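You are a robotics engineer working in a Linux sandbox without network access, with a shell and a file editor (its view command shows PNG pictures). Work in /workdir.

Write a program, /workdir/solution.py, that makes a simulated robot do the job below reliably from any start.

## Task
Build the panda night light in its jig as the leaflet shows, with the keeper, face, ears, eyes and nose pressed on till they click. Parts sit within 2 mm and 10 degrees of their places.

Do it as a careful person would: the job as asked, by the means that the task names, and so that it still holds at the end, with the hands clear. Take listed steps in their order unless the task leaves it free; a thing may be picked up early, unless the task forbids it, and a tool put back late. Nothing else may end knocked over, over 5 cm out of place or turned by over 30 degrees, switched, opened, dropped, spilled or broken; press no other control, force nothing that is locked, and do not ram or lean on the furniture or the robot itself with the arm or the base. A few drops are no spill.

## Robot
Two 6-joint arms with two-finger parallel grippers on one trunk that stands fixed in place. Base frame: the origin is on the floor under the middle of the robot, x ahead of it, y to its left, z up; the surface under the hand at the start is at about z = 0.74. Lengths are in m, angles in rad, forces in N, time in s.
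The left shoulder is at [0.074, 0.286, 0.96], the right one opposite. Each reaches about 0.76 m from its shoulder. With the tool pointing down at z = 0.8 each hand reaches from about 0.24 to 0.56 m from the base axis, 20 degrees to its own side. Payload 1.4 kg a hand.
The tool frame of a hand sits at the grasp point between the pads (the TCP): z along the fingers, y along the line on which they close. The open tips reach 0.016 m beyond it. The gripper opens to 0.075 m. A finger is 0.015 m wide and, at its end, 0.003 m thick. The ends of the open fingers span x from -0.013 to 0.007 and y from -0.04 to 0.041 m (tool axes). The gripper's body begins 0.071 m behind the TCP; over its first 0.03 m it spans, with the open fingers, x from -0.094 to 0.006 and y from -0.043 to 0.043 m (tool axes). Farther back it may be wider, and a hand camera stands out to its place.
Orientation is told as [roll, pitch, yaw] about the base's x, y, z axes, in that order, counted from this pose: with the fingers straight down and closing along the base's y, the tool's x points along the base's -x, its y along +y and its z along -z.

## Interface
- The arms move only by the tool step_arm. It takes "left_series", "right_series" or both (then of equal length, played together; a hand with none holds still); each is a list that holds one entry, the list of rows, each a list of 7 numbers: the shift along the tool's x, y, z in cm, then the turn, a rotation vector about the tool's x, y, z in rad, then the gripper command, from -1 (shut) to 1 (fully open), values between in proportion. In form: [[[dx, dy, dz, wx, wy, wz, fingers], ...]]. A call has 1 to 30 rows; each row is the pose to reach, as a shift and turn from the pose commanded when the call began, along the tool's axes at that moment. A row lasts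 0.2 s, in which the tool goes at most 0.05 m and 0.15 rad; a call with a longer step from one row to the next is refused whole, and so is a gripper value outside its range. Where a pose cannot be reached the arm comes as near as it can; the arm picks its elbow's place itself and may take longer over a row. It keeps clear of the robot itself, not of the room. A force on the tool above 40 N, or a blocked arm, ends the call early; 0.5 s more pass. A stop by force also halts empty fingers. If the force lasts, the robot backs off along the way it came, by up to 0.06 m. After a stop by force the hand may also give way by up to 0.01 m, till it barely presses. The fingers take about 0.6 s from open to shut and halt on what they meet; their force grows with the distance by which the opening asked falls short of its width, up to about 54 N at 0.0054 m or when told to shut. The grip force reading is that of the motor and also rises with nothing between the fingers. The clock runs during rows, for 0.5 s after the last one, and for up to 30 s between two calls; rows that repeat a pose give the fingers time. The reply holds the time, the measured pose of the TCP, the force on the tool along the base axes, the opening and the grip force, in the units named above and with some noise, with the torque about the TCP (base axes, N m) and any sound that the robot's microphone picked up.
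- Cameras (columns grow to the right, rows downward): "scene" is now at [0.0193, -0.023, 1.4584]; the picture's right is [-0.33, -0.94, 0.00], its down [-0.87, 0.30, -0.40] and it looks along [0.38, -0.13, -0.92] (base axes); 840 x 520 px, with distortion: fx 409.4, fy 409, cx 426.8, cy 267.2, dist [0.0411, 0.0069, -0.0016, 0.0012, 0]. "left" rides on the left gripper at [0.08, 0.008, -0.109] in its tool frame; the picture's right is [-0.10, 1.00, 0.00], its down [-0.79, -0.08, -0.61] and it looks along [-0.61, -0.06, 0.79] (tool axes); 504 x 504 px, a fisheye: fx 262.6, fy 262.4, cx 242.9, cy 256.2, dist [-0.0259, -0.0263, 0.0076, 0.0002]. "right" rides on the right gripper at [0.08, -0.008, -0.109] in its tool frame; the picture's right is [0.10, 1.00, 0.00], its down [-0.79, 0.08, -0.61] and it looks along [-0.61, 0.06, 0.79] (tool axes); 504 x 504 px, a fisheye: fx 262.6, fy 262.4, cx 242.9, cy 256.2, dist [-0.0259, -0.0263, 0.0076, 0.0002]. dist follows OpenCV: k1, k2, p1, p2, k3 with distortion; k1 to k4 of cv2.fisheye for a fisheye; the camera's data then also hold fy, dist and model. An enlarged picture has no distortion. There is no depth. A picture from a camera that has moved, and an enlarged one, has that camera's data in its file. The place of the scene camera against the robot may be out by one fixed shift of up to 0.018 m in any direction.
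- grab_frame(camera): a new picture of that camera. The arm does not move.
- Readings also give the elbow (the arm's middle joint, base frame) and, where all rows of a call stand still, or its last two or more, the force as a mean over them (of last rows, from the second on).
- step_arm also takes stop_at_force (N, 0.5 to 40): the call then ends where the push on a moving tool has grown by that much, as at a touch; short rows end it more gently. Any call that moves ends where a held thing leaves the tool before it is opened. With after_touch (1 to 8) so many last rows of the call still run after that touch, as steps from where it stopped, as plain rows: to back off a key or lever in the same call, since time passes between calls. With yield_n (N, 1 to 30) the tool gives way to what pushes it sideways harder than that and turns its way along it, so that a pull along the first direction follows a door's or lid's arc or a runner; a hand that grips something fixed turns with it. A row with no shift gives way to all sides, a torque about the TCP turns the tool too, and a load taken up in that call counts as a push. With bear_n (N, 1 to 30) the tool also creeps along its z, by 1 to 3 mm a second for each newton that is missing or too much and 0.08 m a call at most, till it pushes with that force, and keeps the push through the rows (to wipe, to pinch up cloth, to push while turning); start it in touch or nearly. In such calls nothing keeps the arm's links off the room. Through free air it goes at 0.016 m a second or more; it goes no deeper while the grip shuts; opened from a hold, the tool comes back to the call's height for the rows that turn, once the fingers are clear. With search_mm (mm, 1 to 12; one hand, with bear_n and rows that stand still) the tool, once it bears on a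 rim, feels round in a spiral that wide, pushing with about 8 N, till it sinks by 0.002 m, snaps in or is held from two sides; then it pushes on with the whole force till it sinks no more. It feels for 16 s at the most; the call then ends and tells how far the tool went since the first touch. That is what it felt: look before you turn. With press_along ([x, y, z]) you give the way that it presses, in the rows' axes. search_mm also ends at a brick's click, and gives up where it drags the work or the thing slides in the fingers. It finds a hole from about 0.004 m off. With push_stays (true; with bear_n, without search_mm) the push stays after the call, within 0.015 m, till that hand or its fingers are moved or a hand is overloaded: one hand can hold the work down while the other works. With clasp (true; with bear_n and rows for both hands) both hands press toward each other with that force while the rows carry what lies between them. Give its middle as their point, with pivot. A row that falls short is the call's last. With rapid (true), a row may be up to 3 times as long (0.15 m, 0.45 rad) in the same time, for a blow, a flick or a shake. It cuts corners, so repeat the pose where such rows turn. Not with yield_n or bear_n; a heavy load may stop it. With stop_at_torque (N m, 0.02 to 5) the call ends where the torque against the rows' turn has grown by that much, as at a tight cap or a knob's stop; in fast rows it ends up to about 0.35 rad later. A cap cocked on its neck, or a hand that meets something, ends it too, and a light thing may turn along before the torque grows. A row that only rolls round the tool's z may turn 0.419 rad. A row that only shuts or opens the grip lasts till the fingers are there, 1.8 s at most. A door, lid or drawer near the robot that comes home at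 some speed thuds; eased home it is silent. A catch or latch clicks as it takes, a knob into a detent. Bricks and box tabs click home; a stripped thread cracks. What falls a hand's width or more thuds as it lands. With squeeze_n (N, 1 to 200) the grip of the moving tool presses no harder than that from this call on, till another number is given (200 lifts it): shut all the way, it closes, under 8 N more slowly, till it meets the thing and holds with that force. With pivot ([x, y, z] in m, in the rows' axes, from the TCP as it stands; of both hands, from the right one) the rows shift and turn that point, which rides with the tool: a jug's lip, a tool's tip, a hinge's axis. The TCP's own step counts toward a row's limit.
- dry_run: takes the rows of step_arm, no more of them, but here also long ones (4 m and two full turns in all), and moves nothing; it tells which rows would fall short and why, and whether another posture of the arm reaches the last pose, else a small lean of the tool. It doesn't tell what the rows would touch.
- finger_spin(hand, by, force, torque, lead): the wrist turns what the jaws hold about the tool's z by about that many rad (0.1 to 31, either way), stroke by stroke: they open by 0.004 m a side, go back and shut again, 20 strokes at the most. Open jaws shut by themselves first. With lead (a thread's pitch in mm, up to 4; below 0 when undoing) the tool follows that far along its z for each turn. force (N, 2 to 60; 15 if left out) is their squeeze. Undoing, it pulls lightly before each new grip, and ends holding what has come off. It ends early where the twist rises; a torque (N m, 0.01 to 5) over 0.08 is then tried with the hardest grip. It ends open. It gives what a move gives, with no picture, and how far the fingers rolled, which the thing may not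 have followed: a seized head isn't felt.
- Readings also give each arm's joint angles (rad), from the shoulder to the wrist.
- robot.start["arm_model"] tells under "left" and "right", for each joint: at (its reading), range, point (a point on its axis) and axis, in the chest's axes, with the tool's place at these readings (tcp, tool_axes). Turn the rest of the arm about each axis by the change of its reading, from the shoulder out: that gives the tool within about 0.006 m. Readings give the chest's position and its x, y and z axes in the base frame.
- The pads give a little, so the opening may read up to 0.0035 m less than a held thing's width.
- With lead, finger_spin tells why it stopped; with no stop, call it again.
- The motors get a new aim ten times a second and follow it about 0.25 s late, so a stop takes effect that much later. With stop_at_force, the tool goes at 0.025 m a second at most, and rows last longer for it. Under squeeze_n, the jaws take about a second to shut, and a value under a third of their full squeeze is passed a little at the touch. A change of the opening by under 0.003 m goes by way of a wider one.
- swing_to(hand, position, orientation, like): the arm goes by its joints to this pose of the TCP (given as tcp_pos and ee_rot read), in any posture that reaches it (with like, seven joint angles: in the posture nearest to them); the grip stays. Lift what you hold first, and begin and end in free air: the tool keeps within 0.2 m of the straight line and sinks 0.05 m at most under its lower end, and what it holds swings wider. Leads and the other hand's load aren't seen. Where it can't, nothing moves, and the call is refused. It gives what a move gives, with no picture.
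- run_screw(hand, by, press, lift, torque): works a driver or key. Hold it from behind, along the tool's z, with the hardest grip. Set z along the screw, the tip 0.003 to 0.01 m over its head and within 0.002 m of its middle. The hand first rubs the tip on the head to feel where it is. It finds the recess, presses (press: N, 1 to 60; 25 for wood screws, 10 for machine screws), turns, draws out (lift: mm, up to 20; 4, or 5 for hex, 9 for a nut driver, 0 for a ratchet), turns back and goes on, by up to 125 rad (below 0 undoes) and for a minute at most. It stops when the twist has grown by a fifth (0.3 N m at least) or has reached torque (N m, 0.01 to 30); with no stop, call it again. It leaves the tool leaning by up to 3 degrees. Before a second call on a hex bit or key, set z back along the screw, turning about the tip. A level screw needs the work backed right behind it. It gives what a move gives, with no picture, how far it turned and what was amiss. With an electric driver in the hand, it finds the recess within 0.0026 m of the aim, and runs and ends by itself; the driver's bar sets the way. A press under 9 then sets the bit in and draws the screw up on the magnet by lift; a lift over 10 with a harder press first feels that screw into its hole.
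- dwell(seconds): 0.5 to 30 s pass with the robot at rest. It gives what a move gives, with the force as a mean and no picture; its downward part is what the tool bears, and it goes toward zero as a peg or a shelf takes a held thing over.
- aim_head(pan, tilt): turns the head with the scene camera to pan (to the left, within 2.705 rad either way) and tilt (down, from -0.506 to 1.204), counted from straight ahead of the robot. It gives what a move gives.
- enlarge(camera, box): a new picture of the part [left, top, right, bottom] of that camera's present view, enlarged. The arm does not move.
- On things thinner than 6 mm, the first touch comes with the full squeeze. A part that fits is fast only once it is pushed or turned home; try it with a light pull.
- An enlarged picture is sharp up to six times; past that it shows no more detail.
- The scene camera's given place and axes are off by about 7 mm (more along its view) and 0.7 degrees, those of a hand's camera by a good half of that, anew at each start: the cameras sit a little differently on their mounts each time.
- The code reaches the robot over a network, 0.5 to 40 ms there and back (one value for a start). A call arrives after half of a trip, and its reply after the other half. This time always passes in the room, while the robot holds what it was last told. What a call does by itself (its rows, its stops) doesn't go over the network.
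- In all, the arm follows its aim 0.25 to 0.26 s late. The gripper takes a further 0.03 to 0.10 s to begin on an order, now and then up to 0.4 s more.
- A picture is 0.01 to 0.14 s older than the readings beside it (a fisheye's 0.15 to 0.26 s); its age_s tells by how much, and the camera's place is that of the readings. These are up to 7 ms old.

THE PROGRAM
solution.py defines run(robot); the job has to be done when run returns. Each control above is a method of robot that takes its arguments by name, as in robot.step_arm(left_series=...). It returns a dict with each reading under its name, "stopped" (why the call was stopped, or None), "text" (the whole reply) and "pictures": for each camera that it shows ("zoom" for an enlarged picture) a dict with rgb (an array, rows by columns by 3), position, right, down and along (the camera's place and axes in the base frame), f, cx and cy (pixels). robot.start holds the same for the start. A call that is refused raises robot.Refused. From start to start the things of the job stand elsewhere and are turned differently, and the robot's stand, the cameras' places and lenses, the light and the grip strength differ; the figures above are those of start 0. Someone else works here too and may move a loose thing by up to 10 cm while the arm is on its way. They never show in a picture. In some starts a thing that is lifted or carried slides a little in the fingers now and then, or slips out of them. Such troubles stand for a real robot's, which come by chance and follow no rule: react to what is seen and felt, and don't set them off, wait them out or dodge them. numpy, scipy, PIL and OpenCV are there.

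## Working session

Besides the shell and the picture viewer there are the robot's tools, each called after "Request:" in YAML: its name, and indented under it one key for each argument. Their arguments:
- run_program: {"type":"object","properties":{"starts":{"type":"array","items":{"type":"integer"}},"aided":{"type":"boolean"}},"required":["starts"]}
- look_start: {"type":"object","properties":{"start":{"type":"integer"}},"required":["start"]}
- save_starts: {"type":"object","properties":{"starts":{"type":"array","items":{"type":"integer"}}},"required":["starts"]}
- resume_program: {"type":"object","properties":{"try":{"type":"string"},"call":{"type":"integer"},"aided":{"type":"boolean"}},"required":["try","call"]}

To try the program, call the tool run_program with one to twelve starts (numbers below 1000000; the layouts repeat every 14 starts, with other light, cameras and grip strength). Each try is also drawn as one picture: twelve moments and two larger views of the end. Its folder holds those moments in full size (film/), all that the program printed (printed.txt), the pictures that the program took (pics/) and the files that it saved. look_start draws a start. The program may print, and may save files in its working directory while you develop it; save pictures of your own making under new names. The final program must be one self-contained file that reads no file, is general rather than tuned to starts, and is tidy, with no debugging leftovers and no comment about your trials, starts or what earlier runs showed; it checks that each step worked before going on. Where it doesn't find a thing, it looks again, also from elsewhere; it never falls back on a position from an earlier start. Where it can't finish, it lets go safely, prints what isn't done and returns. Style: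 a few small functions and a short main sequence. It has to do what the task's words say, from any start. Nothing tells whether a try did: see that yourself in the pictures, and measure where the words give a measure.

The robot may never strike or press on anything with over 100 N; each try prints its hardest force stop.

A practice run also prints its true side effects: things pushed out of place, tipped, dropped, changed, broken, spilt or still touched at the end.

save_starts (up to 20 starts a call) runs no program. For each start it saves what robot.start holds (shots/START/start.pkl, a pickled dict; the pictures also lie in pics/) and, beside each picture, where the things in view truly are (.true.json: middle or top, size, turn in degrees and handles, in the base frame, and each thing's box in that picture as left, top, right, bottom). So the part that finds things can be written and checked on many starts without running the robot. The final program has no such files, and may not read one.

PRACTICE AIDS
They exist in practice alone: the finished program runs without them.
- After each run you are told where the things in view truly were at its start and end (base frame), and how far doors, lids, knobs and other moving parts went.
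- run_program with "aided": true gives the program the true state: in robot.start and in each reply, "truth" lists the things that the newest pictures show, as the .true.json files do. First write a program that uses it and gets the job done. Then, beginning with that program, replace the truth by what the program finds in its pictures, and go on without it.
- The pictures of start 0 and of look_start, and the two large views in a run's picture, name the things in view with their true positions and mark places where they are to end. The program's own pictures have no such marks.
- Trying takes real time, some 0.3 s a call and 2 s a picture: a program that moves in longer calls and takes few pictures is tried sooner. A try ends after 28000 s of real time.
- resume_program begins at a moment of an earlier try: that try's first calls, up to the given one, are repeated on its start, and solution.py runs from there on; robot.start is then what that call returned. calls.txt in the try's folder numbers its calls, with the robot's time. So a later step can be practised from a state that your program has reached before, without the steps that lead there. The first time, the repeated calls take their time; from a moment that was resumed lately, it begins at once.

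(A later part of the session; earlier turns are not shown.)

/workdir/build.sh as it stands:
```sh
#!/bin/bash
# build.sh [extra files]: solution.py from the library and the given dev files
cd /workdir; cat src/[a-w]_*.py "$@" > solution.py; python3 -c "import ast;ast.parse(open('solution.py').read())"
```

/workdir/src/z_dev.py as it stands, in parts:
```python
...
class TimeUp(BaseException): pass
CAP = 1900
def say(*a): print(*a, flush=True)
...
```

```bash
cd /workdir; cat src/e_bench.py src/f_plan.py
```

```text
# ---------------------------------------------------------------- the bench

# Upright prisms in the jig's frame (mm): middle x and y, half sizes, corner radius, top, turn.
TABLE, MAT = -32, -20
FITTINGS = [(-35, 0, 100, 220, 8, MAT, 0), (0, 0, 42, 52, 0, 0, 0), (0, 0, 28, 36, 26, 2.8, 0),
            (0, 0, 42.4, 17, 0, 2.8, 0), (10, 115, 11.4, 31.5, 0, -1.4, 0), (-70, 130, 22, 18, 0, -12, 0),
            (-57, -135, 12, 75, 0, -12, 0), (-112, -80, 14, 45, 0, -12, 0),
            *((36.4 * s, 0, 6, 17, 0, 6.2, 0) for s in BOTH), *((0, 44.35 * s, 15, 6, 0, 6.2, 0) for s in BOTH),
            *((33.3, 34.5 * s, 8, 8, 8, 14.4, 0) for s in BOTH), *((0, 22 * s, 4, 4, 4, 15.5, 0) for s in BOTH),
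            *((0, 22 * s, 2, 2, 2, 21, 0) for s in BOTH), *((25.5 * s, 0, 2, 3, 0, 19, 0) for s in BOTH),
            *((0, 33.5 * s, 3, 2, 0, 19, 0) for s in BOTH),
            *((x, y, 1.5, 4.5, 1.5, 14.5, np.arctan2(y / 36.7 ** 2, x / 28.6 ** 2))
              for x, y, _ in oval(28.6, 36.7, 0, power=2.36, n=24) / MM)]
FACE_PRISMS = [(0, 0, 30 - inset, 38 - inset, 29 - inset, top, 0) for inset, top in ((0, 26.5), (1.3, 29), (3, 30.4))]
NEIGHBOURS = [(0, 650, 135, 400, 0, -18, 0), (0, 670, 135, 400, 0, 62, 0),
              (-30, -682, 125, 400, 8, MAT, 0), (-30, -692, 100, 400, 0, -1, 0), (-20, -790, 130, 400, 0, 30, 0)]
SIDE_LEAFLETS = [(220 + h * 0.58, 670 * s, 100, 400, 0, TABLE + h + 40, 0) for s in BOTH for h in range(0, 260, 40)]
PLATE = (62, 0, 106, 440, 0, 876, 0)  # the robot's own shoulder plate, in the base frame


def beside(prism, points):
    """How far points lie outside a prism's ground plan."""
    x, y, a, b, r, _, yaw = prism
    p = (points[..., 0] - x + 1j * (points[..., 1] - y)) * np.exp(-1j * yaw)
    u, v = abs(p.real) - a + r, abs(p.imag) - b + r
    return np.hypot(np.maximum(u, 0), np.maximum(v, 0)) + np.minimum(np.maximum(u, v), 0) - r


def apart(prism, points):
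    """How far points lie from a prism."""
    out, up = beside(prism, points), points[..., 2] - prism[5]
    return np.where((out > 0) & (up > 0), np.hypot(out, up), np.maximum(out, up))


def brush(size):
    return cv2.getStructuringElement(cv2.MORPH_ELLIPSE, (size, size))


def hand_balls():
    """Balls that fill the hand (mm): middle, radius, and which finger carries each."""
    balls = []
    for z in (14.8, 12.5, 9.5, 6, 1, -5, -12, -21, -32, -44, -56):
        front, back, thick = (np.interp(-z, [-f[0] for f in FINGER], [f[i] for f in FINGER]) for i in (1, 2, 3))
        for x, r in ((front - thick / 2, thick / 2), ((front + back) / 2, thick / 2.5), (back + 1, thick / 4)):
            balls += [(x, r * s, z, r + 0.03 * (15 - z), s) for s in BOTH]
    balls += [(x, y, -79, 19, 0) for x in (-81, -55, -30, -7) for y in (-30, 0, 30)]
    balls += [(-44, 0, -112, 42, 0), (83, 0, -118, 25, 0), (50, 0, -115, 13, 0), (20, 0, -112, 16, 0),
              *((x, 14 * s, -58, 15, s) for x in (-4, -84) for s in BOTH)]
    return np.array(balls)


BALLS = hand_balls()
RADII = np.r_[BALLS[:, 3], 48, 48, 48, 48]
SLACK = np.r_[np.clip(-0.15 * BALLS[:, 2], 0, 9), 9, 9, 9, 9]  # what is far from the fingertips is placed less surely


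def hand_at(T, gap):
    return carry(T, BALLS[:, :3] * MM + np.multiply.outer(np.multiply.outer(gap, BALLS[:, 4]), Y) / 2)


def limb_at(arm, T, gap):
    """The hand's balls, and four more for the wrist and the forearm."""
    wrist = carry(T, np.array([-44, 0, -166]) * MM)
    side = unit(np.cross(Z, wrist - arm.chain.point[0]))
    out = unit(np.cross(T[..., :3, 2], side))
    top = wrist + np.cross(out, side) * 0.074
    more = [wrist, (wrist + top) / 2 + out * 0.046, top, top + np.cross(Z, side) * 0.08 + Z * 0.045]
    return np.concatenate([hand_at(T, gap), np.stack(more, -2)], -2)


class Bench:
    """What stands where: the jig with its board, the leaflet, the robot's own plate and the parts."""

    def __init__(self, jig, leaflet):
        self.jig, self.leaflet, self.built, self.loose = jig, leaflet, [], []
        L = inv(jig) @ leaflet
        yaw = rotvec(L[:3, :3])[2]
        self.backdrop = [(*carry(L, X * (0.1 + h * 0.58))[:2] / MM, 100, 210, 0, TABLE + h / MM + 20, yaw)
                         for h in np.arange(0, 0.26, 0.02)] + SIDE_LEAFLETS
        self.place_plate(np.zeros(3))

    def place_plate(self, shift):
        x, y, top = carry(inv(self.jig), np.array([0.062, 0, 0.87]) + shift) / MM
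        self.plate = (x, y, 100, 440, 0, top, -rotvec(self.jig[:3, :3])[2])

    def prism(self, kind, T):
        corners = carry(inv(self.jig) @ T, kind.shape.corners) / MM
        (x, y), (a, b), yaw = cv2.minAreaRect(np.float32(corners[:, :2]))
        boxy = kind in (BLADES, KEEPERS)
        return x, y, a / 2, b / 2, 0 if boxy else min(a, b) * 0.48, corners[:, 2].max(), yaw * DEG

    def solid(self):
        built = [self.prism(kind, T) for kind, T in self.built if kind is not FACES]
        return FITTINGS + built + FACE_PRISMS * self.has(FACES)

    def ground(self, points):
        """The height of what lies under points."""
        local = carry(inv(self.jig), np.reshape(points, (-1, 3))) / MM
        tops = [np.where(beside(p, local) < 0, p[5], TABLE) for p in self.solid()]
        return self.jig[2, 3] + np.max(tops, 0) * MM

    def dropped(self, shape, T):
        """The pose lowered or raised till the shape touches the ground; in a holder, its peg sinks in."""
        sunk = T[2, 2] > 0.95 and self.ground(T[:3, 3]) > self.jig[2, 3] + (MAT + 3) * MM
        points = carry(T, shape.points[(shape.points[:, 2] > -0.1 * MM) | (not sunk)][::5])
        return pose(Z * (self.ground(points) - points[:, 2]).max()) @ T

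    def clearance(self, points, radii, skip=None, most=20):
        """How far (mm) each ball stays from everything but the loose part at `skip`.
        Loose parts are not known so surely, so they count as touched at worst."""
        shape, loose = points.shape[:-1], self.others(skip)
        points = carry(inv(self.jig), points.reshape(-1, 3)) / MM
        radii, most = (np.broadcast_to(a, shape).ravel() for a in (radii, most))
        room, near, outer = np.minimum(points[:, 2] - radii - TABLE, most), np.arange(len(points)), radii + most
        for prism in sorted(self.solid() + NEIGHBOURS + self.backdrop + loose + [self.plate], key=lambda p: -p[5]):
            near = near[points[near, 2] < prism[5] + outer[near]]
            i = near[(abs(points[near, :2] - prism[:2]) < np.hypot(*prism[2:4]) + outer[near, None]).all(1)]
            room[i] = np.clip(apart(prism, points[i]) - radii[i], -0.7 if prism in loose else -99, room[i])
        return room.reshape(shape)

    def others(self, skip):
        return [p for p in self.loose if skip is None or beside(p, carry(inv(self.jig), skip) / MM) > 3]

    def has(self, kind):
        return any(built is kind for built, _ in self.built)

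    def covers(self):
        built = [(kind.shape, T) for kind, T in self.built]
        return [(HOLLOW_JIG, self.jig), (HOLDERS, self.jig), (LEAFLET, self.leaflet), *built]

    def blobs(self, view):
        """Patches of the parts' paints on and round the board, as (paint, place, area in mm2)."""
        xs, ys = np.arange(-215, 190.), np.arange(-380, 340.)
        points = carry(self.jig, grid(xs, ys, [MAT + 5]) * MM)
        u = view.pixels(points).reshape(len(xs), len(ys), 2)
        steep = unit(view.camera[:3, 3] - points)[:, 2].reshape(u.shape[:2]) > 0.6
        plan, found = sample(cv2.GaussianBlur(view.image, (0, 0), 0.7), u), []
        blinds = [(LEAFLET, self.leaflet), (SHOULDERS, self.jig @ spot(*self.plate[:2], self.plate[5]))]
        for paint, crack, thin in (("black", 5, 7), ("pink", 1, 3), ("orange", 3, 7), ("gold", 5, 3), ("green", 7, 9)):
            raw, built = painted(plan, paint) & steep, [(k.shape, T) for k, T in self.built if k.paint == paint]
            raw[raw] = view.shows(points[raw.ravel()], built + blinds)
            mask = cv2.morphologyEx(np.uint8(raw), cv2.MORPH_CLOSE, brush(crack))
            for contour in cv2.findContours(mask, cv2.RETR_LIST, cv2.CHAIN_APPROX_NONE)[0]:
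                if cv2.contourArea(contour) < 300:
                    cv2.drawContours(mask, [cv2.convexHull(contour)], 0, 1, -1)
            mask = cv2.morphologyEx(mask, cv2.MORPH_OPEN, brush(thin))
            _, labels, stats, middles = cv2.connectedComponentsWithStats(mask)
            solid = np.bincount(labels.ravel(), raw.ravel()) / stats[:, 4] > (0.6 if paint == "black" else 0.3)
            for area, (j, i) in zip(stats[1:, 4][solid[1:]], middles[1:][solid[1:]]):
                point = carry(self.jig, np.array([xs[0] + i, ys[0] + j, MAT + 5]) * MM)
                ours = min(beside(p, np.array([xs[0] + i, ys[0] + j])) for p in NEIGHBOURS + SIDE_LEAFLETS) > -8
                fair = 8 < area < (3000 if paint == "green" else 900) and xs[0] + i > -174
                if ours and fair:
                    ray = view.camera[:3, 3] - point
                    line = point + np.arange(45, -12, -1)[:, None] * MM * ray / ray[2]
                    top = line[np.argmax(line[:, 2] < self.ground(line) + 7 * MM)]
                    found.append((paint, top, area * (norm(top - view.camera[:3, 3]) / norm(ray)) ** 2))
        return found

    def identify(self, view, kind, point, across):
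        """How well a loose part of this kind near a point matches a view at best, and its pose then."""
        shape, covers, tries = kind.shape, self.covers(), []
        blur = max(shape.radius / 12, 1.5 / view.scale(pose(point)))
        ray = (point - view.camera[:3, 3]) / (point - view.camera[:3, 3])[2]
        shifts = grid(span(across, blur * 0.9), span(across, blur * 0.9), [0])
        for R in kind.lies():
            T = pose(point - carry(R, shape.middle)) @ R
            T = pose(ray * (self.dropped(shape, T) - T)[2, 3]) @ T
            score, T = view.sweep(shape, T, shifts, blur, covers[1:2], kind.paint)
            if not any(k is kind and norm((T - seat)[:3, 3]) < 5 * MM for k, seat in self.built):
                tries.append((score * (1.15 if kind.slope(T)[0] < DEG else 1), T))
        fits = [fit for _, T in sorted(tries, key=lambda t: -t[0])[:10] for fit in self.refine(view, kind, T, covers)]
        return max(fits, key=lambda f: f[0], default=(0, pose(point)))

    def refine(self, view, kind, T, covers):
        """Fits a part on the ground, as it lies of itself and as it might lean on something."""
        T = view.fit(kind.shape, T, spread(5, 7, 12, 12), covers=covers, reaches=(3, 2, 1.4, 1, 0.7))[1]
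        slope, level = kind.slope(T)
        for T, give, odds in [(level, 0.3, 1)] * int(slope < 25 * DEG) + [(T, 6, 0.85)] * int(slope > 6 * DEG):
            ray, nearby = T[:3, 3] - view.camera[:3, 3], pose(np.array([0 * X, X, -X, Y, -Y]) * 4 * MM) @ T
            height = min(((self.dropped(kind.shape, near) - T)[2, 3] for near in nearby), key=abs)
            prior = pose(ray / ray[2] * height) @ T if abs(height) < 5 * MM else T
            T = view.fit(kind.shape, T, spread(3, 1.5, give, 6), prior, covers, reaches=(1.4, *FINE))[1]
            yield view.match(kind, T, covers) * odds * (1 if abs(height) < 5 * MM else 0.9), T


# ---------------------------------------------------------------- planning

Move = namedtuple("Move", "cost arm part hand width end way")


def headroom(arm, q, gap):
    """How far (mm) a hand is reckoned to be from the shoulder plate; the robot lets it go no nearer."""
    return apart(PLATE, limb_at(arm, arm.chain.forward(q), gap) / MM) - RADII


def pose_costs(bench, arm, poses, gaps, target, skip=None, wish=3, least=-0.75):
    """How ill each pose of the hand suits: limits of the arm, things in the way, lean, and a poor view."""
    shape, T = poses.shape[:-2], poses.reshape(-1, 4, 4)
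    gaps, target = np.broadcast_to(gaps, shape).ravel(), np.broadcast_to(target, (*shape, 3)).reshape(-1, 3)
    lean = np.arccos(np.clip(-T[:, 2, 2], -1, 1))
    costs, i = np.full(len(T), np.inf), np.flatnonzero((lean < 56 * DEG) & (abs(T[:, 2, 1]) < 0.6))
    if len(i):
        (q, room), (above, more) = arm.joints(T[i]), arm.joints(lifted(T[i], 40 * MM))
        room = np.minimum(room, more)
        i, q, above, room = (a[room > 0.03] for a in (i, q, above, room))
    if len(i):
        wishes = np.maximum(wish, 3 + SLACK)
        clear = bench.clearance(limb_at(arm, T[i], gaps[i]), RADII, skip, wishes)
        clear = np.min([clear, headroom(arm, q, gaps[i]), headroom(arm, above, gaps[i])], 0)
        i, room, clear = (a[clear.min(1) > least] for a in (i, room, (clear / wishes).min(1)))
    if len(i):
        ray = carry(T[i], arm.mount[:3, 3]) - target[i]
        sight, line = unit(ray), target[i, None] + ray[:, None] * np.geomspace(0.08, 0.9, 12)[:, None]
        hidden = 1 - np.maximum(bench.clearance(line, 0, skip, wish / 2).min(1) / (wish / 2), -1.5)
        costs[i] = ((np.maximum(0.25 - room, 0) / 0.1) ** 2 + (2.5 - 2.5 * clear) ** 2 + (lean[i] / 0.5) ** 2
                    + 5 * hidden + (np.maximum(0.6 - sight[:, 2], 0) / 0.3) ** 2)
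    return costs.reshape(shape)


def stances(away, rolls=(-20, 0, 20)):
    """Poses of a hand that points at the origin from some way off."""
    yaw, pitch, roll = grid(span(179, 15), np.arange(-30, 46, 7.5), rolls).T * DEG
    return turn(Z, yaw) @ turn(-Y, pitch) @ turn(X, roll) @ pose(R=DOWN) @ pose((0, 0, -away))


def cheapest(costs, what):
    if np.isinf(np.min(costs)):
        raise Trouble("no way to " + what)
    return np.unravel_index(np.argmin(costs), np.shape(costs))


def vantage(bench, arms, point, away, seen=(), slant=48, ahead=8):
    """An arm and a pose of its hand to see a point slantwise, from a side it was not yet seen from."""
    T = pose(point) @ stances(away) @ spot(-ahead, 0, 0)
    sight = unit(carry(T, arms[0].mount[:3, 3]) - point)
    taste = ((np.arccos(sight[:, 2]) - slant * DEG) / (12 * DEG)) ** 2
    for eye in seen:
        taste += 12 * np.exp(-(norm(sight - unit(eye - point), axis=1) / 0.55) ** 2)
    a, i = cheapest([pose_costs(bench, arm, T, 0.075, point, point, 14, 2) + taste for arm in arms], "look there")
    return arms[a], T[i]


def outlooks(bench, arm):
    """Joint angles, with the hand all over the board, at which its camera sees the jig."""
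    places = carry(bench.jig, grid((-140, -40, 60), span(200, 100), [65]) * MM)
    T = (pose(places)[:, None] @ stances(0)).reshape(-1, 4, 4)
    jig = carry(inv(T @ arm.mount), bench.jig[:3, 3])
    T = T[(unit(jig)[:, 2] > 0.8) & (unit(jig)[:, 1] < 0.12) & (abs(norm(jig, axis=1) - 0.22) < 0.07)]
    return arm.joints(T[pose_costs(bench, arm, T, 0.075, carry(bench.jig, Z * 0.02), wish=20) < 3])[0]


def hold_costs(bench, arms, kind, grips, poses, play, skip, least=-0.75):
    """The cost of each grip (last axis) on a part in each pose, for each arm (first axis)."""
    middles = carry(poses, kind.shape.middle)[:, None] + Z * 2 * MM
    hands = poses[:, None] @ grips["hand"]
    costs = [pose_costs(bench, arm, hands, grips["width"] + play, middles, skip, least=least) for arm in arms]
    return np.array(costs) + (0.5 / grips["hold"]) ** 4


def free_places(bench, kind, skip):
    """A few places well inside the mat, with the most room round them."""
    points = carry(bench.jig, grid(np.arange(-100, 35, 10), span(185, 10), [MAT]) * MM)
    local = carry(inv(bench.jig), points) / MM
    others = FITTINGS[1:] + bench.others(skip) + [bench.plate]
    room, places = np.min([beside(p, local) - (p[5] - MAT) / 3 for p in others], 0), []
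    while not places or len(places) < 4 and room.max() > kind.shape.radius / MM:
        places.append(points[room.argmax()])
        room[norm(points - places[-1], axis=1) < 0.05] = -np.inf
    return places


def resting(bench, kind, place, tilts):
    """Poses of a part that touches the mat at a place: for each tilt, each way round and each half turn."""
    level = [pose(-place) @ bench.dropped(kind.shape, pose(place - carry(R, kind.shape.middle) * [1, 1, 0]) @ R)
             for R in tilts]
    halves = kind.spins[::max(1, len(kind.spins) // 2)]
    return pose(place) @ turn(Z, np.arange(0, 360, 24) * DEG)[:, None] @ np.array(level)[:, None, None] @ halves


def plan_drop(bench, arm):
    """Where to lay down what a hand holds."""
    kind, held = arm.load
    tilts = [pose(R=(arm.tool() @ held)[:3, :3]), *kind.tilts]
    ends = np.reshape([resting(bench, kind, place, tilts) for place in free_places(bench, kind, None)], (-1, 4, 4))
    costs = pose_costs(bench, arm, ends @ inv(held), arm.gap + 5 * MM, ends[:, :3, 3] + Z * 0.01) - 3 * ends[:, 2, 2]
    return ends[cheapest(costs, f"lay the {kind.name} down")]


def plan_regrasps(bench, arms, kind, T, value):
    """Poses on the mat where a part can be let go, what each grip costs there, and the cost from there on.
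    `value` is what each grip costs at the seat."""
    skip, upright = carry(T, kind.shape.middle), kind.tilts[:, 2, 2]
    use = np.flatnonzero(upright > min(T[2, 2], upright[0]) - 0.2)
    ends = np.array([resting(bench, kind, place, kind.tilts[use]) for place in free_places(bench, kind, skip)])
    costs = np.concatenate([hold_costs(bench, arms, kind, kind.grips, at.reshape(-1, 4, 4), 5 * MM, skip)
                            for at in ends], 1)
    for _ in range(3):
        onward = (costs + value[:, None]).min((0, 2)).reshape(ends.shape[:4]).min(3, keepdims=True)
        onward = np.broadcast_to(onward[:, np.searchsorted(use, kind.falls[use])], ends.shape[:4]).reshape(-1, 1) + 7
        value = np.minimum(value, (costs + onward).min(1))
    return ends.reshape(-1, 4, 4), costs, onward


def best_move(arms, grips, parts, take, ends, put, way):
    costs = take.min(1) + put.min(1)
    a, g = np.unravel_index(costs.argmin(), costs.shape)
    part, end = parts[take[a, :, g].argmin()], ends[put[a, :, g].argmin()]
    return Move(costs[a, g], arms[a], part, part @ grips["hand"][g], grips["width"][g], end, way)


def plan_move(bench, arms, kind, T, seat, failed=()):
    """The next move of a part: straight to its seat if one grip suits both ends; else to a place on the mat
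    where it lies more nearly upright or more freely."""
    skip, parts, ends = carry(T, kind.shape.middle), T @ kind.spins, seat @ kind.spins

    def taking(grips, play=6 * MM, least=-0.75):
        costs = hold_costs(bench, arms, kind, grips, parts, play, skip, least)
        for hand in failed:
            costs += 4 * np.exp(-4 * norm((parts[:, None] @ grips["hand"] - hand)[..., :3, :3], axis=(2, 3)) ** 2)
        return costs

    take, put = taking(kind.grips), hold_costs(bench, arms, kind, kind.grips, ends, 4 * MM, skip, 0.5)
    put[..., ~kind.seatable] = np.inf
    if kind is BLADES:  # let go in its slot, a blade drops the rest of the way
        put = np.minimum(put, 6 + hold_costs(bench, arms, kind, kind.grips, pose(Z * 0.011) @ ends, 4 * MM, skip, 0.5))
    moves = [best_move(arms, kind.grips, parts, take, ends, put, "seat")]
    if moves[0].cost > 14:
        places, costs, onward = plan_regrasps(bench, arms, kind, T, put.min(1))
        moves.append(best_move(arms, kind.grips, parts, take, places, costs + onward, "mat"))
        if take.min() > 4:
            take, places = taking(kind.rough), pose(Z * 5 * MM) @ places
            if take.min() > 20:  # there is no room to spare, so the fingers may graze what stands round
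                take = taking(kind.rough, 4 * MM, -3.5)
            few = np.argsort(take.min((0, 1)))[:40]
            drop = hold_costs(bench, arms, kind, kind.rough[few], places, 5 * MM, skip) + onward + 4
            moves.append(best_move(arms, kind.rough[few], parts, take[..., few], places, drop, "out"))
    return moves[cheapest([move.cost for move in moves], f"take the {kind.name}")[0]]


def plan_press(bench, arms, kind, seat):
    """An arm, a pose of its hand and the gap of its fingers for pressing a part home with the fingertips.
    An ear's tab has nothing under it, so there the second fingertip holds the face down."""
    top = carry(seat, Z * kind.shape.corners[:, 2].max())
    hands, gap = pose(top) @ stances(0.016), 0
    if kind is EARS:
        face = carry(bench.jig @ FACE_SEAT, Z * FACE_SOLID[:, 2].max())
        y = unit(top - face)
        x = unit(np.cross(Z, y))
        bridge, gap = pose((top + face) / 2, np.c_[x, y, np.cross(x, y)]), norm(top - face) - 2.4 * MM
        hands = np.concatenate([bridge @ turn(Z, a) @ turn(Y, span(45, 5) * DEG) @ spot(0, 0, -16) for a in (0, np.pi)])
    hands = hands @ pose(X * np.clip(hands[:, 2, :1] * 30, -4, 5) * MM)  # a leaning tip touches with its corner
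    a, i = cheapest([pose_costs(bench, arm, lifted(hands, 4 * MM), gap, top + Z * 2 * MM) for arm in arms],
                    f"press the {kind.name} home")
    return arms[a], hands[i], gap


def route(bench, arm, q, opening):
    """Waypoints to joint angles that keep the hand, and what it holds, clear of things."""
    ends, best = (arm.tool(arm.aim), arm.tool(q)), (-np.inf, [])
    kind, held = arm.load or (None, np.eye(4))
    middle, radius = (kind.shape.middle, kind.shape.radius) if kind else (np.zeros(3), 0)
    for lift in (0, 0.015, 0.03, 0.05, 0.08, 0.12, 0.17):
        top = max(T[2, 3] for T in ends)
        raised = [arm.joints(pose(Z * min(lift + top - T[2, 3], 2 * lift)) @ T)[0] for T in ends]
        way = np.linspace(*raised, 25)
        T = arm.tool(way)
        balls = np.concatenate([limb_at(arm, T, opening), carry(T @ held, middle)[:, None]], 1)
        clear = bench.clearance(balls, np.r_[RADII + SLACK, radius / MM], most=22).min(1)
        clear = np.minimum(clear, headroom(arm, way, opening).min(1))
        far = np.minimum(*(norm((T - E)[:, :2, 3], axis=1) for E in ends))
        margin = (clear - np.minimum(22, 6 + 600 * far)).min()
        best = max(best, (margin, raised + [q]), key=lambda b: b[0])
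        if margin >= 0:
            break
    return best[1]
```

```bash
cd /workdir; sed -n 1,230p src/g_job.py
```

```text
# ---------------------------------------------------------------- looking round

LOOKOUTS = [(-150, -20), (80, -20), (-150, -220), (80, -190), (-150, 170), (80, 170), (-40, -230), (-50, 0)]
PUSHES = (14, 18, 22, 25)  # N
PROBES = (0, 0, 0, 1, -1, 0, 2, -2, 0, 1, -1, 3, -3, 0)  # mm along the line of sight, where a picture tells least


def is_seated(kind, part, seat, ray):
    """Whether a part is in its seat; along the line of sight a picture tells less than across it."""
    off = diff(part, seat)
    return (norm(np.cross(off[:3], ray)) < (2.2 if kind.snaps else 1.4) * MM and off[2] < 3.5 * MM
            and norm(off[3:]) * kind.shape.radius < 2.4 * MM)


def miss(kind, part, seat):
    """How far a part's lowest point is from the mouth of its seat."""
    tip = Z * kind.shape.corners[:, 2].min()
    return carry(part, tip) - carry(seat, tip + Z * kind.entry)


def misjudged(off, ray):
    """The error along the line of sight that makes a touching part seem off the surface."""
    return ray * np.clip(off[2] * ray[2] / (ray[2] ** 2 + 0.07), -3.5 * MM, 3.5 * MM)


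class Job:
    def __init__(self, robot):
        self.robot = Listener(robot)
        self.arms = [Arm(self.robot, side) for side in ("left", "right")]
        self.lens = self.eye = self.bench = None

    def prepare(self):
        for arm in self.arms:
            arm.swing(self.home(arm))
        self.find_bench()
        self.survey()
        for arm in self.arms:
            self.calibrate(arm)

    def home(self, arm):
        return arm.chain.inverse(pose((0.2, 0.4 if arm.side == "left" else -0.4, 1.02), DOWN))[0]

    def other(self, arm):
        return self.arms[arm is self.arms[0]]

    def travel(self, arm, q, opening=0.075):
        """Moves an arm clear of things, once the other one is out of its way."""
        self.retire(self.other(arm))
        self.follow(arm, q, opening)

    def follow(self, arm, q, opening):
        way = np.repeat(route(self.bench, arm, q, opening), 2, axis=0)
        if opening > arm.opening + 5 * MM:
            arm.play(way[:2])
        arm.opening = opening
        arm.play(way, 0.025 if arm.load else 0.04)

    def retire(self, arm):
        if norm(arm.aim - self.home(arm)) > 0.01:
            self.follow(arm, self.home(arm), arm.opening)
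            arm.swing(self.home(arm))

    def park(self):
        for arm in self.arms:
            self.retire(arm)

    def scene(self, point, radius):
        picture = enlarge(self.robot, "scene", self.lens, carry(inv(self.eye), point), radius)
        return View(picture, self.eye)

    def find_bench(self):
        """Finds the jig and the leaflet; from here on, the jig sets the frame in which all is placed."""
        for pan in (0, 0.3, -0.3):
            self.robot.aim_head(pan=pan, tilt=0.98)
            self.lens = self.robot.grab_frame(camera="scene")["pictures"]["scene"]
            self.eye = camera_pose(self.lens)
            whole, shifts = View(self.lens, self.eye), grid(span(0.22, 0.004), span(0.28, 0.004), [0])
            T = max((whole.sweep(JIG, pose((0.44, 0, 0.772)) @ turn(Z, a * DEG), shifts, 4 * MM)
                     for a in span(24, 12)), key=lambda s: s[0])[1]
            view = self.scene(T[:3, 3], 0.08)
            T = view.sweep(JIG, T, view.around(T, 10 * MM, 24 * MM, MM), 2 * MM)[1]
            share, T = view.fit(JIG, T, spread(10, 15, 1, 6), reaches=(3, 3, 2, 2, 1.4, 1, 0.7, 0.5, 0.5))
            if share > 0.5:
                break
        else:
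            raise Trouble("the jig is not to be seen")
        jig = pose(T[:3, 3]) @ turn(Z, rotvec(T[:3, :3])[2])
        self.eye = whole.camera = jig @ inv(T) @ self.eye
        shifts = grid(span(0.08, 0.004), span(0.1, 0.005), [0])
        leaflet = max((whole.sweep(LEAFLET, jig @ spot(150, 0, TABLE) @ turn(Z, a * DEG), shifts, 6 * MM)
                       for a in span(12, 2)), key=lambda s: s[0])[1]
        self.bench = Bench(jig, leaflet)
        say('jig', share, mm(diff(T, np.eye(4))))

    def calibrate(self, arm):
        """Finds the fingertips in the hand's camera, then learns the arm's errors from views of the jig."""
        jig, seen, been, good = self.bench.jig, [], [], 0
        for _ in range(11):
            if good:
                q = outlooks(self.bench, arm)
                q = q[cdist(q, been, "seuclidean", V=[0.25, 0.25, 0.25, 1, 1, 3]).min(1).argmax()]
            else:
                q = arm.joints(vantage(self.bench, [arm], carry(jig, Z * 0.01), 0.085, seen)[1])[0]
            seen, been = seen + [carry(arm.tool(q), arm.mount[:3, 3])], been + [q]
            try:
                self.travel(arm, q)
            except Trouble as trouble:
                say('TROUBLE', trouble)
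                self.retire(arm)
                continue
            if not good:
                self.find_fingers(arm)
            view, wide = arm.look(jig[:3, 3], 0.095), 1.2 if good > 2 else 2.5
            shifts = view.around(jig, 14 * MM * wide, 10 * MM * wide, 1.5 * MM)
            T = max((view.sweep(JIG, jig @ turn(Z, a * DEG), shifts, 2.5 * MM) for a in span(2 * wide, 4)),
                    key=lambda s: s[0])[1]
            share, T = view.fit(JIG, T, spread(20, 20, 5, 5), reaches=(4, 3, 3, 2, 2, 1.4, 1, 0.7, 0.5, 0.35, 0.25))
            say('cal', arm.side, round(share, 2), mm(diff(T, jig)))
            if share > 0.52:
                arm.learn(T, jig)
                good += 1
            if good == 7:
                break
        if good < 4:
            raise Trouble(f"the {arm.side} hand's camera does not find the jig")
        q = arm.chain.inverse(pose((0.22, 0, 0.85), DOWN))[0]
        self.bench.place_plate(diff(arm.tool(q), arm.chain.forward(q))[:3])
        say(arm.error * 1e3, self.bench.plate)

    def find_fingers(self, arm):
        view = View(arm.look(carry(arm.tool(), Z * 0.008), 0.058).picture, arm.mount)
        tips, T = fingers(arm.gap, FINGER[:5]), np.eye(4)
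        T = view.sweep(tips, T, view.around(T, 11 * MM, 12 * MM, 0.6 * MM), 0.8 * MM)[1]
        share, T = view.fit(tips, T, spread(5, 5, 0.01, 0.01), reaches=(1, 0.7, 0.5, 0.35, 0.25))
        say('fingers', share, T[:3, 3] / MM); show('fingers', view, [(tips, T)])
        if share > 0.5:
            arm.mount = pose(-T[:3, 3]) @ arm.mount

    def survey(self):
        """Clears the view and lists the loose parts that the head's camera sees."""
        self.park()
        self.bench.loose = []
        return self.sightings(self.scene(carry(self.bench.jig, np.array([-10, -20, MAT]) * MM), 0.21))

    def scan(self, place):
        """Lists more loose parts, which a hand's camera sees round a place."""
        point = carry(self.bench.jig, np.array([*place, MAT]) * MM)
        arm, T = vantage(self.bench, self.arms, point, 0.12, slant=12, ahead=52)
        self.travel(arm, arm.joints(T)[0])
        view = arm.look(point, 0.17)
        view.covers = [(HAND, arm.tool())]
        show('scan', view, [(JIG, self.bench.jig)])
        return self.sightings(view)

    def sightings(self, view):
        """Notes the parts in a view that are not known yet; returns them as (paint, place, area)."""
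        bench, found = self.bench, []
        for paint, point, area in sorted(bench.blobs(view), key=lambda b: b[2]):
            local = carry(inv(bench.jig), point) / MM
            if any(beside(p, local) < 3 for p in bench.loose):
                continue
            if paint == "pink" and area < 60:
                if not bench.has(FACES):
                    match, T = bench.identify(view, FACES, point, 0.032)
                    if match > 0.45:
                        found.append(("white", carry(T, FACE.middle), FACES.area))
                        bench.loose.append(bench.prism(FACES, T))
            elif area > 25:
                top = (bench.ground(point)[0] - bench.jig[2, 3]) / MM + {"gold": 9, "green": 12}.get(paint, 17)
                found.append((paint, point, area))
                if beside(FITTINGS[2], local) > 0:
                    bench.loose.append((*local[:2], *[np.sqrt(area / np.pi)] * 3, top, 0))
        say('seen', *[f"{p}{(carry(inv(bench.jig), q)[:2] / MM).round().astype(int).tolist()}{a:.0f}" for p, q, a in found])
        return found

    def watch(self, point, radius, seen=(), slant=48):
        """A close view of a place from one of the hands."""
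        arm, T = vantage(self.bench, self.arms, point, 0.028 + radius * 0.6, seen, slant)
        self.travel(arm, arm.joints(T)[0])
        return arm.look(point, radius)

    def inspect(self, kind, point):
        """The pose of a part of this kind near a point, or None if there is none."""
        seen, best = [], (0.58, None)
        for _ in range(3):
            view = self.watch(point, kind.shape.radius + 0.022, seen)
            seen.append(view.camera[:3, 3])
            alike = [EARS, EYES] if kind.paint == "black" else [kind]
            match, T, winner = max(((*self.bench.identify(view, k, point, 0.014), k) for k in alike), key=lambda f: f[0])
            say('inspect', winner.name, round(match, 2), (inv(self.bench.jig) @ T)[:3, 3] / MM, 'tilt', round(np.arccos(T[2, 2] * .99999) / DEG)); show('inspect', view, [(winner.shape, T, self.bench.covers())])
            if match > best[0]:
                best = match, T if winner is kind else None
            if match > 0.7 or match < 0.2 * len(seen):
                break
        return best[1]

    def find(self, kind):
        """Looks for a part with the head's camera, then with the hands' cameras from all round."""
        for place in [None, *LOOKOUTS]:
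            found = [s for s in (self.scan(place) if place else self.survey()) if s[0] == kind.paint]
            for _, point, _ in sorted(found, key=lambda s: abs(np.log(s[2] / kind.area))):
                T = self.inspect(kind, point)
                if T is not None:
                    return T
        raise Trouble(f"the {kind.name} is not to be found")

    # ------------------------------------------------------------ handling

    def opening(self, hand, width, skip, plays=(16, 12, 9, 7, 5, 3.5)):
        """The gap that leaves the fingers most room between a part and what stands round it."""
        gaps = np.minimum(width + np.array(plays) * MM, 0.075)
        clear = self.bench.clearance(hand_at(np.array([hand] * len(gaps)), gaps), BALLS[:, 3], skip).min(1)
        return gaps[np.argmax(np.minimum(clear, (gaps - width) / 2 / MM))]

    def arrive(self, arm, hand, above, opening=0):
        """Brings a hand to rest above a pose, ready to come down on it."""
        arm.prepare(hand)
        self.travel(arm, arm.joints(lifted(hand, above + STROKE))[0], opening)
        arm.hover(lifted(hand, above), 1.2 * MM)

    def confirm(self, kind, move):
        """Looks again at a part from just above it; returns its pose as the hand's camera has it now."""
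        covers, T = self.bench.covers(), move.part
        view = move.arm.look(carry(T, kind.shape.middle), kind.shape.radius + 0.016)
        match, now = view.locate(kind, T, view.around(T, 7 * MM, 3 * MM, 0.7 * MM), spread(2.5, 1.6, 1.5, 4), covers)
        say('  pick', round(match, 2), mm(diff(now, T)), move.arm.opening); show('pick', view, [(kind.shape, now, covers)])
        if match < 0.42 or norm(diff(now, T)[3:]) > 12 * DEG:
            raise Trouble(f"the {kind.name} is not where it was")
        return now
```

```bash
cd /workdir; sed -n 231,450p src/g_job.py
```

```text
    def pick(self, kind, move):
        arm, hand = move.arm, move.hand
        above = carry(move.part, kind.shape.corners)[:, 2].max() - carry(hand, Z * 0.016)[2] + 7 * MM
        self.arrive(arm, hand, above, self.opening(hand, move.width, carry(move.part, kind.shape.middle)))
        now = self.confirm(kind, move)
        hand = now @ inv(move.part) @ hand
        left = arm.descend(hand, free=False)[:3] @ hand[:3, :3]
        say('  left', left / MM)
        if (abs(left) > np.array([3, 3.5, 2.8]) * MM).any():
            arm.rise(above)
            raise Trouble(f"the fingers do not get round the {kind.name}")
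        held = inv(hand) @ now
        held[[0, 2], 3] = (inv(arm.tool()) @ now)[[0, 2], 3]
        arm.relax()
        arm.grip(0, squeeze_n=45)
        arm.load = kind, held
        arm.rise(0.025)
        say('  gap', arm.gap, move.width, arm.reply[arm.side + '_gripper_force'])
        self.check_grip(move)

    def check_grip(self, move):
        least = move.width / 2 if move.way == "out" else move.width - 4 * MM
        if not least < move.arm.gap < move.width + (4 if move.way == "out" else 2) * MM:
            raise Trouble("the part is not firmly between the fingers")

    def grasped(self, arm, view, free):
        """Notes how the held part lies in the fingers; after a carry, it may have slid or turned there."""
        kind, held = arm.load
        close = View(view.picture, arm.mount, [(fingers(arm.gap + MM, FINGER), np.eye(4))])
        give = np.array([0.8 * MM, 0.5 * MM, 0.8 * MM, 0.7 * DEG, (3 if free else 1.5) * DEG, 0.7 * DEG])
        best, middle = close.fit(kind.shape, held, give, reaches=FINE)[1], pose(carry(held, kind.shape.middle))
        match = close.match(kind, best)
        for pitch in (0, 8, -8, 16, -16) * free:
            if match < (0.52 if pitch else 0.72):
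                T = middle @ turn(Y, pitch * DEG) @ inv(middle) @ held
                shifts = close.around(T, 6.5 * MM, 0, 0.3 * MM)
                T = close.sweep(kind.shape, T, shifts[abs(shifts[:, 1]) < MM], 0.6 * MM, paint=kind.paint)[1]
                T = close.fit(kind.shape, T, give, reaches=FINE)[1]
                if close.match(kind, T) > max(0.5, match + 0.1):
                    best, match = T, close.match(kind, T)
        say('  held', round(match, 2), mm(diff(best, held)))
        arm.load = kind, best
        if free and match < 0.42:
            show('askew', view, [(kind.shape, arm.tool() @ arm.load[1])])
            raise Trouble(f"the {kind.name} is askew in the fingers")

    def seat_in(self, view, seat, covers):
        """Where a view shows the seat of a part."""
        jig, closed = self.bench.jig, self.bench.has(FACES)
        covers = [*covers, *((kind.shape, T) for kind, T in self.bench.built if kind.round or not closed)]
        coarse, fine = (HEAD, HEAD) if closed else (JIG, SHELL)
        T = view.sweep(coarse, jig, view.around(jig, 7 * MM, 3 * MM, 0.7 * MM), 1.2 * MM, covers)[1]
        share, T = view.fit(coarse, T, spread(3, 3, 2.5 if closed else 1, 1.5), covers=covers)
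        share2, T = view.fit(fine, T, spread(1, 0.5, 0.3, 1), covers=covers, reaches=FINE)
        SEEN[:] = [(fine, T, covers)], [share, share2]
        if share < 0.3:
            show('lost', view, SEEN[0]); say('  lost', share, share2)
            raise Trouble("the work is not to be seen in the jig")
        return T @ inv(jig) @ seat

    def sight(self, kind, move, free=False):
        """Looks at the held part over the work: its pose, its seat, and the way to the camera."""
        arm = move.arm
        self.check_grip(move)
        view = arm.look((move.end[:3, 3] + carry(self.bench.jig, Z * 0.02)) / 2, 0.06 if kind is FACES else 0.05)
        self.grasped(arm, view, free)
        part = arm.tool() @ arm.load[1]
        seat = self.seat_in(view, move.end, [(kind.shape, part)])
        say('  sight', np.array(SEEN[1]), 'seat', mm(diff(seat, move.end)), 'part', mm(diff(part, seat))); show('sight', view, [(kind.shape, part)] + SEEN[0])
        return part, seat, unit(view.camera[:3, 3] - part[:3, 3])

    def entry(self, kind, move):
        """The pose of the hand at which the held part is about to enter its seat."""
        return pose(Z * kind.entry) @ self.sight(kind, move, free=True)[1] @ inv(move.arm.load[1])

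    def feel(self, kind, move):
        """Touches the held part's peg down on the face; returns by how much the camera misjudges its distance."""
        arm, jig = move.arm, self.bench.jig
        flat = np.clip(carry(inv(jig), move.end[:3, 3]) / MM - 7.5 * X, (-18, -20, 30.4), (16, 20, 30.4))
        move = move._replace(end=pose(carry(jig, flat * MM), move.end[:3, :3]))
        self.arrive(arm, pose(Z * kind.entry) @ move.end @ inv(arm.load[1]), 0.007)
        arm.descend(self.entry(kind, move), free=False, beyond=6 * MM)
        arm.relax()
        part, seat, ray = self.sight(kind, move)
        arm.rise(0.012)
        return misjudged(miss(kind, part, seat), ray)

    def insert(self, kind, move):
        """Sets the held part into its seat; after a miss, what the touch showed corrects the aim.
        An ear's tab tips under a push, so an ear is only slipped in."""
        arm = move.arm
        shift = felt = self.feel(kind, move) if kind.round else np.zeros(3)
        self.arrive(arm, pose(shift + Z * kind.entry) @ move.end @ inv(arm.load[1]), 0.007)
        for k, probe in enumerate(PROBES):
            if k % 4 == 0:
                entry = self.entry(kind, move)
            probe = unit(entry[:3, :3] @ (arm.mount - arm.load[1])[:3, 3]) * [1, 1, 0] * probe * MM
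            hand = pose(shift + probe) @ entry
            arm.descend(hand, free=False, beyond=4.5 * MM if kind is EARS else min(kind.entry + 4 * MM, 13 * MM))
            depth = (hand - arm.tool())[2, 3]
            if kind is BLADES and depth > 2.6 * MM:
                arm.slide(pose(-Z * (kind.entry + 3 * MM)) @ hand)
            if kind.push and (kind is not BLADES or depth > 2.6 * MM):
                arm.press(kind.push + k / 2)
            snapped = self.robot.clicks
            arm.relax()
            say('  PECK', k, 'depth %.1f %.1f' % (depth / MM, (hand - arm.tool())[2, 3] / MM), 'shift', shift / MM)
            if snapped or self.robot.clicks:
                return
            part, seat, ray = self.sight(kind, move)
            off = miss(kind, part, seat)
            if is_seated(kind, pose(-felt) @ part, seat, ray) or kind is BLADES and off[2] < -6 * MM:
                return arm.press(*PUSHES * (kind in (KEEPERS, FACES)))
            if off[2] > -4 * MM:
                bias = misjudged(off, ray)
                shift = (shift - (off - bias - probe) * (0.8 if k == 0 else 0.55)) * [1, 1, 0] + Z * bias[2]
            arm.rise(0.008 - off[2])
            if norm(shift[:2]) > 7 * MM:
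                break
            if k % 4 == 3:
                arm.hover(pose(shift + Z * 0.007) @ entry, MM)
        raise Trouble(f"the {kind.name} does not go in")

    def seat(self, kind, move):
        """Brings the held part to its seat and lets go of it there."""
        self.insert(kind, move)
        self.release(move.arm)

    def thumb(self, kind, seat):
        """Presses a part home with the fingertips."""
        arm, hand, gap = plan_press(self.bench, self.arms, kind, seat)
        self.arrive(arm, hand, 0.012, gap)
        view = arm.look((seat[:3, 3] + carry(self.bench.jig, Z * 0.02)) / 2, 0.05)
        there = self.seat_in(view, seat, [(kind.shape, seat)])
        say('  thumb', arm.side, hand[:3, 2], mm(diff(there, seat))); show('thumb', view, [(kind.shape, there)] + SEEN[0])
        hand = pose((there - seat)[:3, 3]) @ hand
        left = arm.descend(hand, free=False, beyond=4 * MM)
        say('  left', left[:3] / MM)
        arm.press(10, *PUSHES, lever=(there - hand)[:3, 3] * [0.3, 0.3, 0])
        show('pressed', arm.look((seat[:3, 3] + carry(self.bench.jig, Z * 0.02)) / 2, 0.05), [(kind.shape, there)] + SEEN[0])
        arm.rise(0.025)

    def sits(self, kind, seat):
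        """Whether a hand's camera shows a part in its seat."""
        view = self.watch(carry(seat, Z * 0.008), 0.05, slant=33)
        there = self.seat_in(view, seat, [(kind.shape, seat)])
        covers = [(HOLLOW_JIG, there @ inv(seat) @ self.bench.jig)]
        match, T = view.locate(kind, there, view.around(there, 4 * MM, 0, 0.5 * MM), spread(2, 2, 3, 3), covers)
        say('  sits', round(match, 2), mm(diff(T, there))); show('sits', view, [(kind.shape, T, covers)] + SEEN[0])
        return match > 0.45 and is_seated(kind, T, there, unit(view.camera[:3, 3] - T[:3, 3]))

    def is_home(self, kind, move):
        """Whether a part has clicked or, if it is one that does not, lies in its seat."""
        for _ in range(3):
            if self.robot.clicks:
                return True
            if not self.sits(kind, move.end):
                return False
            if not kind.snaps:
                return True
            self.thumb(kind, move.end)
        return bool(self.robot.clicks)

    def release(self, arm):
        arm.relax()
        kind, held = arm.load
        arm.grip(self.opening(arm.tool(), arm.gap + MM, carry(arm.tool() @ held, kind.shape.middle), (6, 4.5, 3)))
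        arm.load = None
        arm.rise(0.025)

    def set_down(self, arm, end):
        hand = end @ inv(arm.load[1])
        self.arrive(arm, hand, 0.007)
        arm.descend(lifted(hand, -0.001), free=False)
        self.release(arm)

    def recover(self):
        """After a trouble: takes both hands back, which makes their aim sure again, and lays down what they hold."""
        for arm in self.arms:
            if arm.load and (self.robot.clicks or arm.gap < MM):
                self.release(arm)
            elif arm.load:
                arm.rise(0.025)
            self.retire(arm)
            if arm.load:
                self.set_down(arm, plan_drop(self.bench, arm))

    def perform(self, kind, move):
        """Makes one move; returns where the part lies then, if that is on the bench."""
        self.pick(kind, move)
        if move.way == "seat":
            return self.seat(kind, move)
        self.set_down(move.arm, move.end)
        return self.inspect(kind, carry(move.end, kind.shape.middle))

    def install(self, kind, place):
        """Brings a part to its seat, by way of the mat where it has to be turned upright."""
        seat, T, move, failed, troubled, self.robot.clicks = self.bench.jig @ place, None, None, [], False, 0
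        for _ in range(12):
            try:
                if troubled:
                    self.recover()
                troubled = False
                if move and move.way == "seat" and self.is_home(kind, move):
                    say('DONE', kind.name, self.robot.clicks, move.arm.reply['time'])
                    return self.bench.built.append((kind, seat))
                move = plan_move(self.bench, self.arms, kind, self.find(kind) if T is None else T, seat, failed)
                say('PLAN', kind.name, round(move.cost, 1), move.arm.side, move.way, 'lean', np.arccos(-.99999 * np.array([move.hand[2, 2], (move.end @ inv(move.part) @ move.hand)[2, 2]])) / DEG, 'grip', (inv(move.hand) @ move.part)[:3, 3] / MM, move.width, 'endtilt', round(np.arccos(move.end[2, 2] * .99999) / DEG), 't', move.arm.reply['time'])
                T = self.perform(kind, move)
            except Trouble as trouble:
                say('TROUBLE', trouble)
                T, failed, troubled = None, failed + [move.hand if move else np.eye(4)], True
            if len(failed) > 3: break
        raise Trouble(f"the {kind.name} is not in")
```

```bash
cd /workdir; sed -i 's/^CAP = 1900/CAP = 2500/' src/z_dev.py; ./build.sh src/z_dev.py src/x_run.py; python3 -m pyflakes solution.py 2>&1 | head; cat l2.sh lg.sh; cat t33.py | head -60
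```

```text
python3.13: No module named pyflakes
#!/bin/bash
# l2.sh RUN [drop]: one line per plan
./lg.sh $1 "${2:-^seen\|^  held\|^  gap\|^  sight}" | sed 's/ grip \[[^]]*\]//; s/^ pick \([0-9.]*\) \[\([^ ]* [^ ]* [^ ]*\)[^]]*\]/pick \1 [\2]/; s/^ sits \([0-9.]*\) \[\([^ ]* [^ ]* [^ ]*\)[^]]*\]/sits \1 [\2]/; s/\(press [0-9.]*\) z .*/\1/; s/text [0-9.]* heard: //; s/ shift \[0. 0. 0.\]//' | cut -c1-110 | tr '\n' ';' | sed 's/;PLAN/\nPLAN/g; s/lean //g; s/endtilt //g; s/; */;/g; s/;==/\n==/g'; echo
#!/bin/bash
# lg.sh RUN [pattern-to-drop]: short logs
for d in /workdir/runs/$1*; do echo "== $d"; grep -v '^  File\|^    [a-zA-Z~^]\|^     \|^cal \|^fingers\|^\[\|^jig\|^Traceback\|^<run' $d/log.txt | grep -v "${2:-@@@}" | sed 's/  */ /g; s/\[ /[/g; s/ \]/]/g; s/00000*[0-9]*//g; s/99999*[0-9]*//g' | cut -c1-150; done
# hard cases with noise: t33.py name...
from t25 import *
def saved(run,k,kind,pick):
    B,arms=state(run,k); f=sorted(glob.glob(f'runs/{run}/v*_inspect.pkl'))
    for g in f[::-1] if pick[2] else f:
        T=pickle.load(open(g,'rb'))[2][0]
        if norm((inv(B.jig)@T)[:2,3]/MM-pick[:2])<9: return B,arms,[],kind,T,k
def truth(s,k,near,az=0):
    B,arms,parts=world(s,az); B.built=[(kk,B.jig@pl) for kk,pl in STEPS[:k]]; kind=STEPS[k][0]
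    me=min((p for p in parts if p[0] is kind),key=lambda p:norm((inv(B.jig)@p[1])[:2,3]/MM-near))
    later={kk for kk,_ in STEPS[k:]}
    return B,arms,[p for p in parts if p is not me and p[0] in later and (p[0] is not kind or k in(5,7))],kind,me[1],k
C={'f3':lambda:saved('030_start45',4,FACES,(-135,-184,1)),'e7':lambda:saved('030_start49',8,EYES,(-53,-275,1)),
   'k13':lambda:saved('030_start41',2,KEEPERS,(127,135,0)),'e13':lambda:saved('030_start41',8,EYES,(-42,-269,0)),
   'f9':lambda:truth(9,4,(-120,-178)),'f6':lambda:truth(6,4,(64,-152)),'e11':lambda:truth(11,8,(57,-40)),'a0':lambda:truth(0,6,(-155,-265)),'n0':lambda:truth(0,9,(-155,3)),
   'k6':lambda:truth(6,2,(77,46)),'k1':lambda:truth(1,2,(81,53)),'n1':lambda:truth(1,9,(-158,15)),'e10':lambda:truth(10,8,(63,41)),'a6':lambda:truth(6,6,(-112,-269)),
   'e3':lambda:truth(3,8,(92,63)),'f13':lambda:truth(13,4,(23,-88)),'e13b':lambda:truth(13,8,(89,34)),'n12':lambda:truth(12,9,(96,-12)),'k11':lambda:truth(11,2,(-162,114)),'e1':lambda:truth(1,8,(74,-48)),'e6':lambda:truth(6,8,(84,-73)),'k9':lambda:truth(9,2,(56,40)),'f11':lambda:truth(11,4,(20,-191))}
def first(name,n=2):
    B,arms,others,kind,T0,k=C[name](); rng=np.random.default_rng(1); out=[]
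    for j in range(n):
        T=nudge(T0,np.r_[rng.normal(size=3)*[1.5,1.5,.7]*MM,rng.normal(size=3)*1.5*DEG]*(j>0))
        B.loose=[B.prism(*p) for p in others+[(kind,T)]]; t=time.process_time()
        try: m=plan_move(B,arms,kind,T,B.jig@STEPS[k][1])
        except Trouble: out.append('NO'); continue
        g=inv(m.part)@m.hand; tk=pose_costs(B,m.arm,m.hand[None],m.width+6*MM,carry(T,kind.shape.middle)+Z*2*MM,carry(T,kind.shape.middle))[0]
        out.append(f'{m.arm.side[0]} {m.way} {m.cost:.0f} take{tk:.0f} lean{np.arccos(-m.hand[2,2]*.9999)/DEG:.0f} w{m.width/MM:.0f} roll{np.arcsin(g[2,1])/DEG:.0f} >{np.arccos(m.end[2,2]*.9999)/DEG:.0f} {time.process_time()-t:.0f}s')
    print(name,' | '.join(out),flush=True)
if __name__=='__main__':
    for name in sys.argv[1:]: first(name)
```

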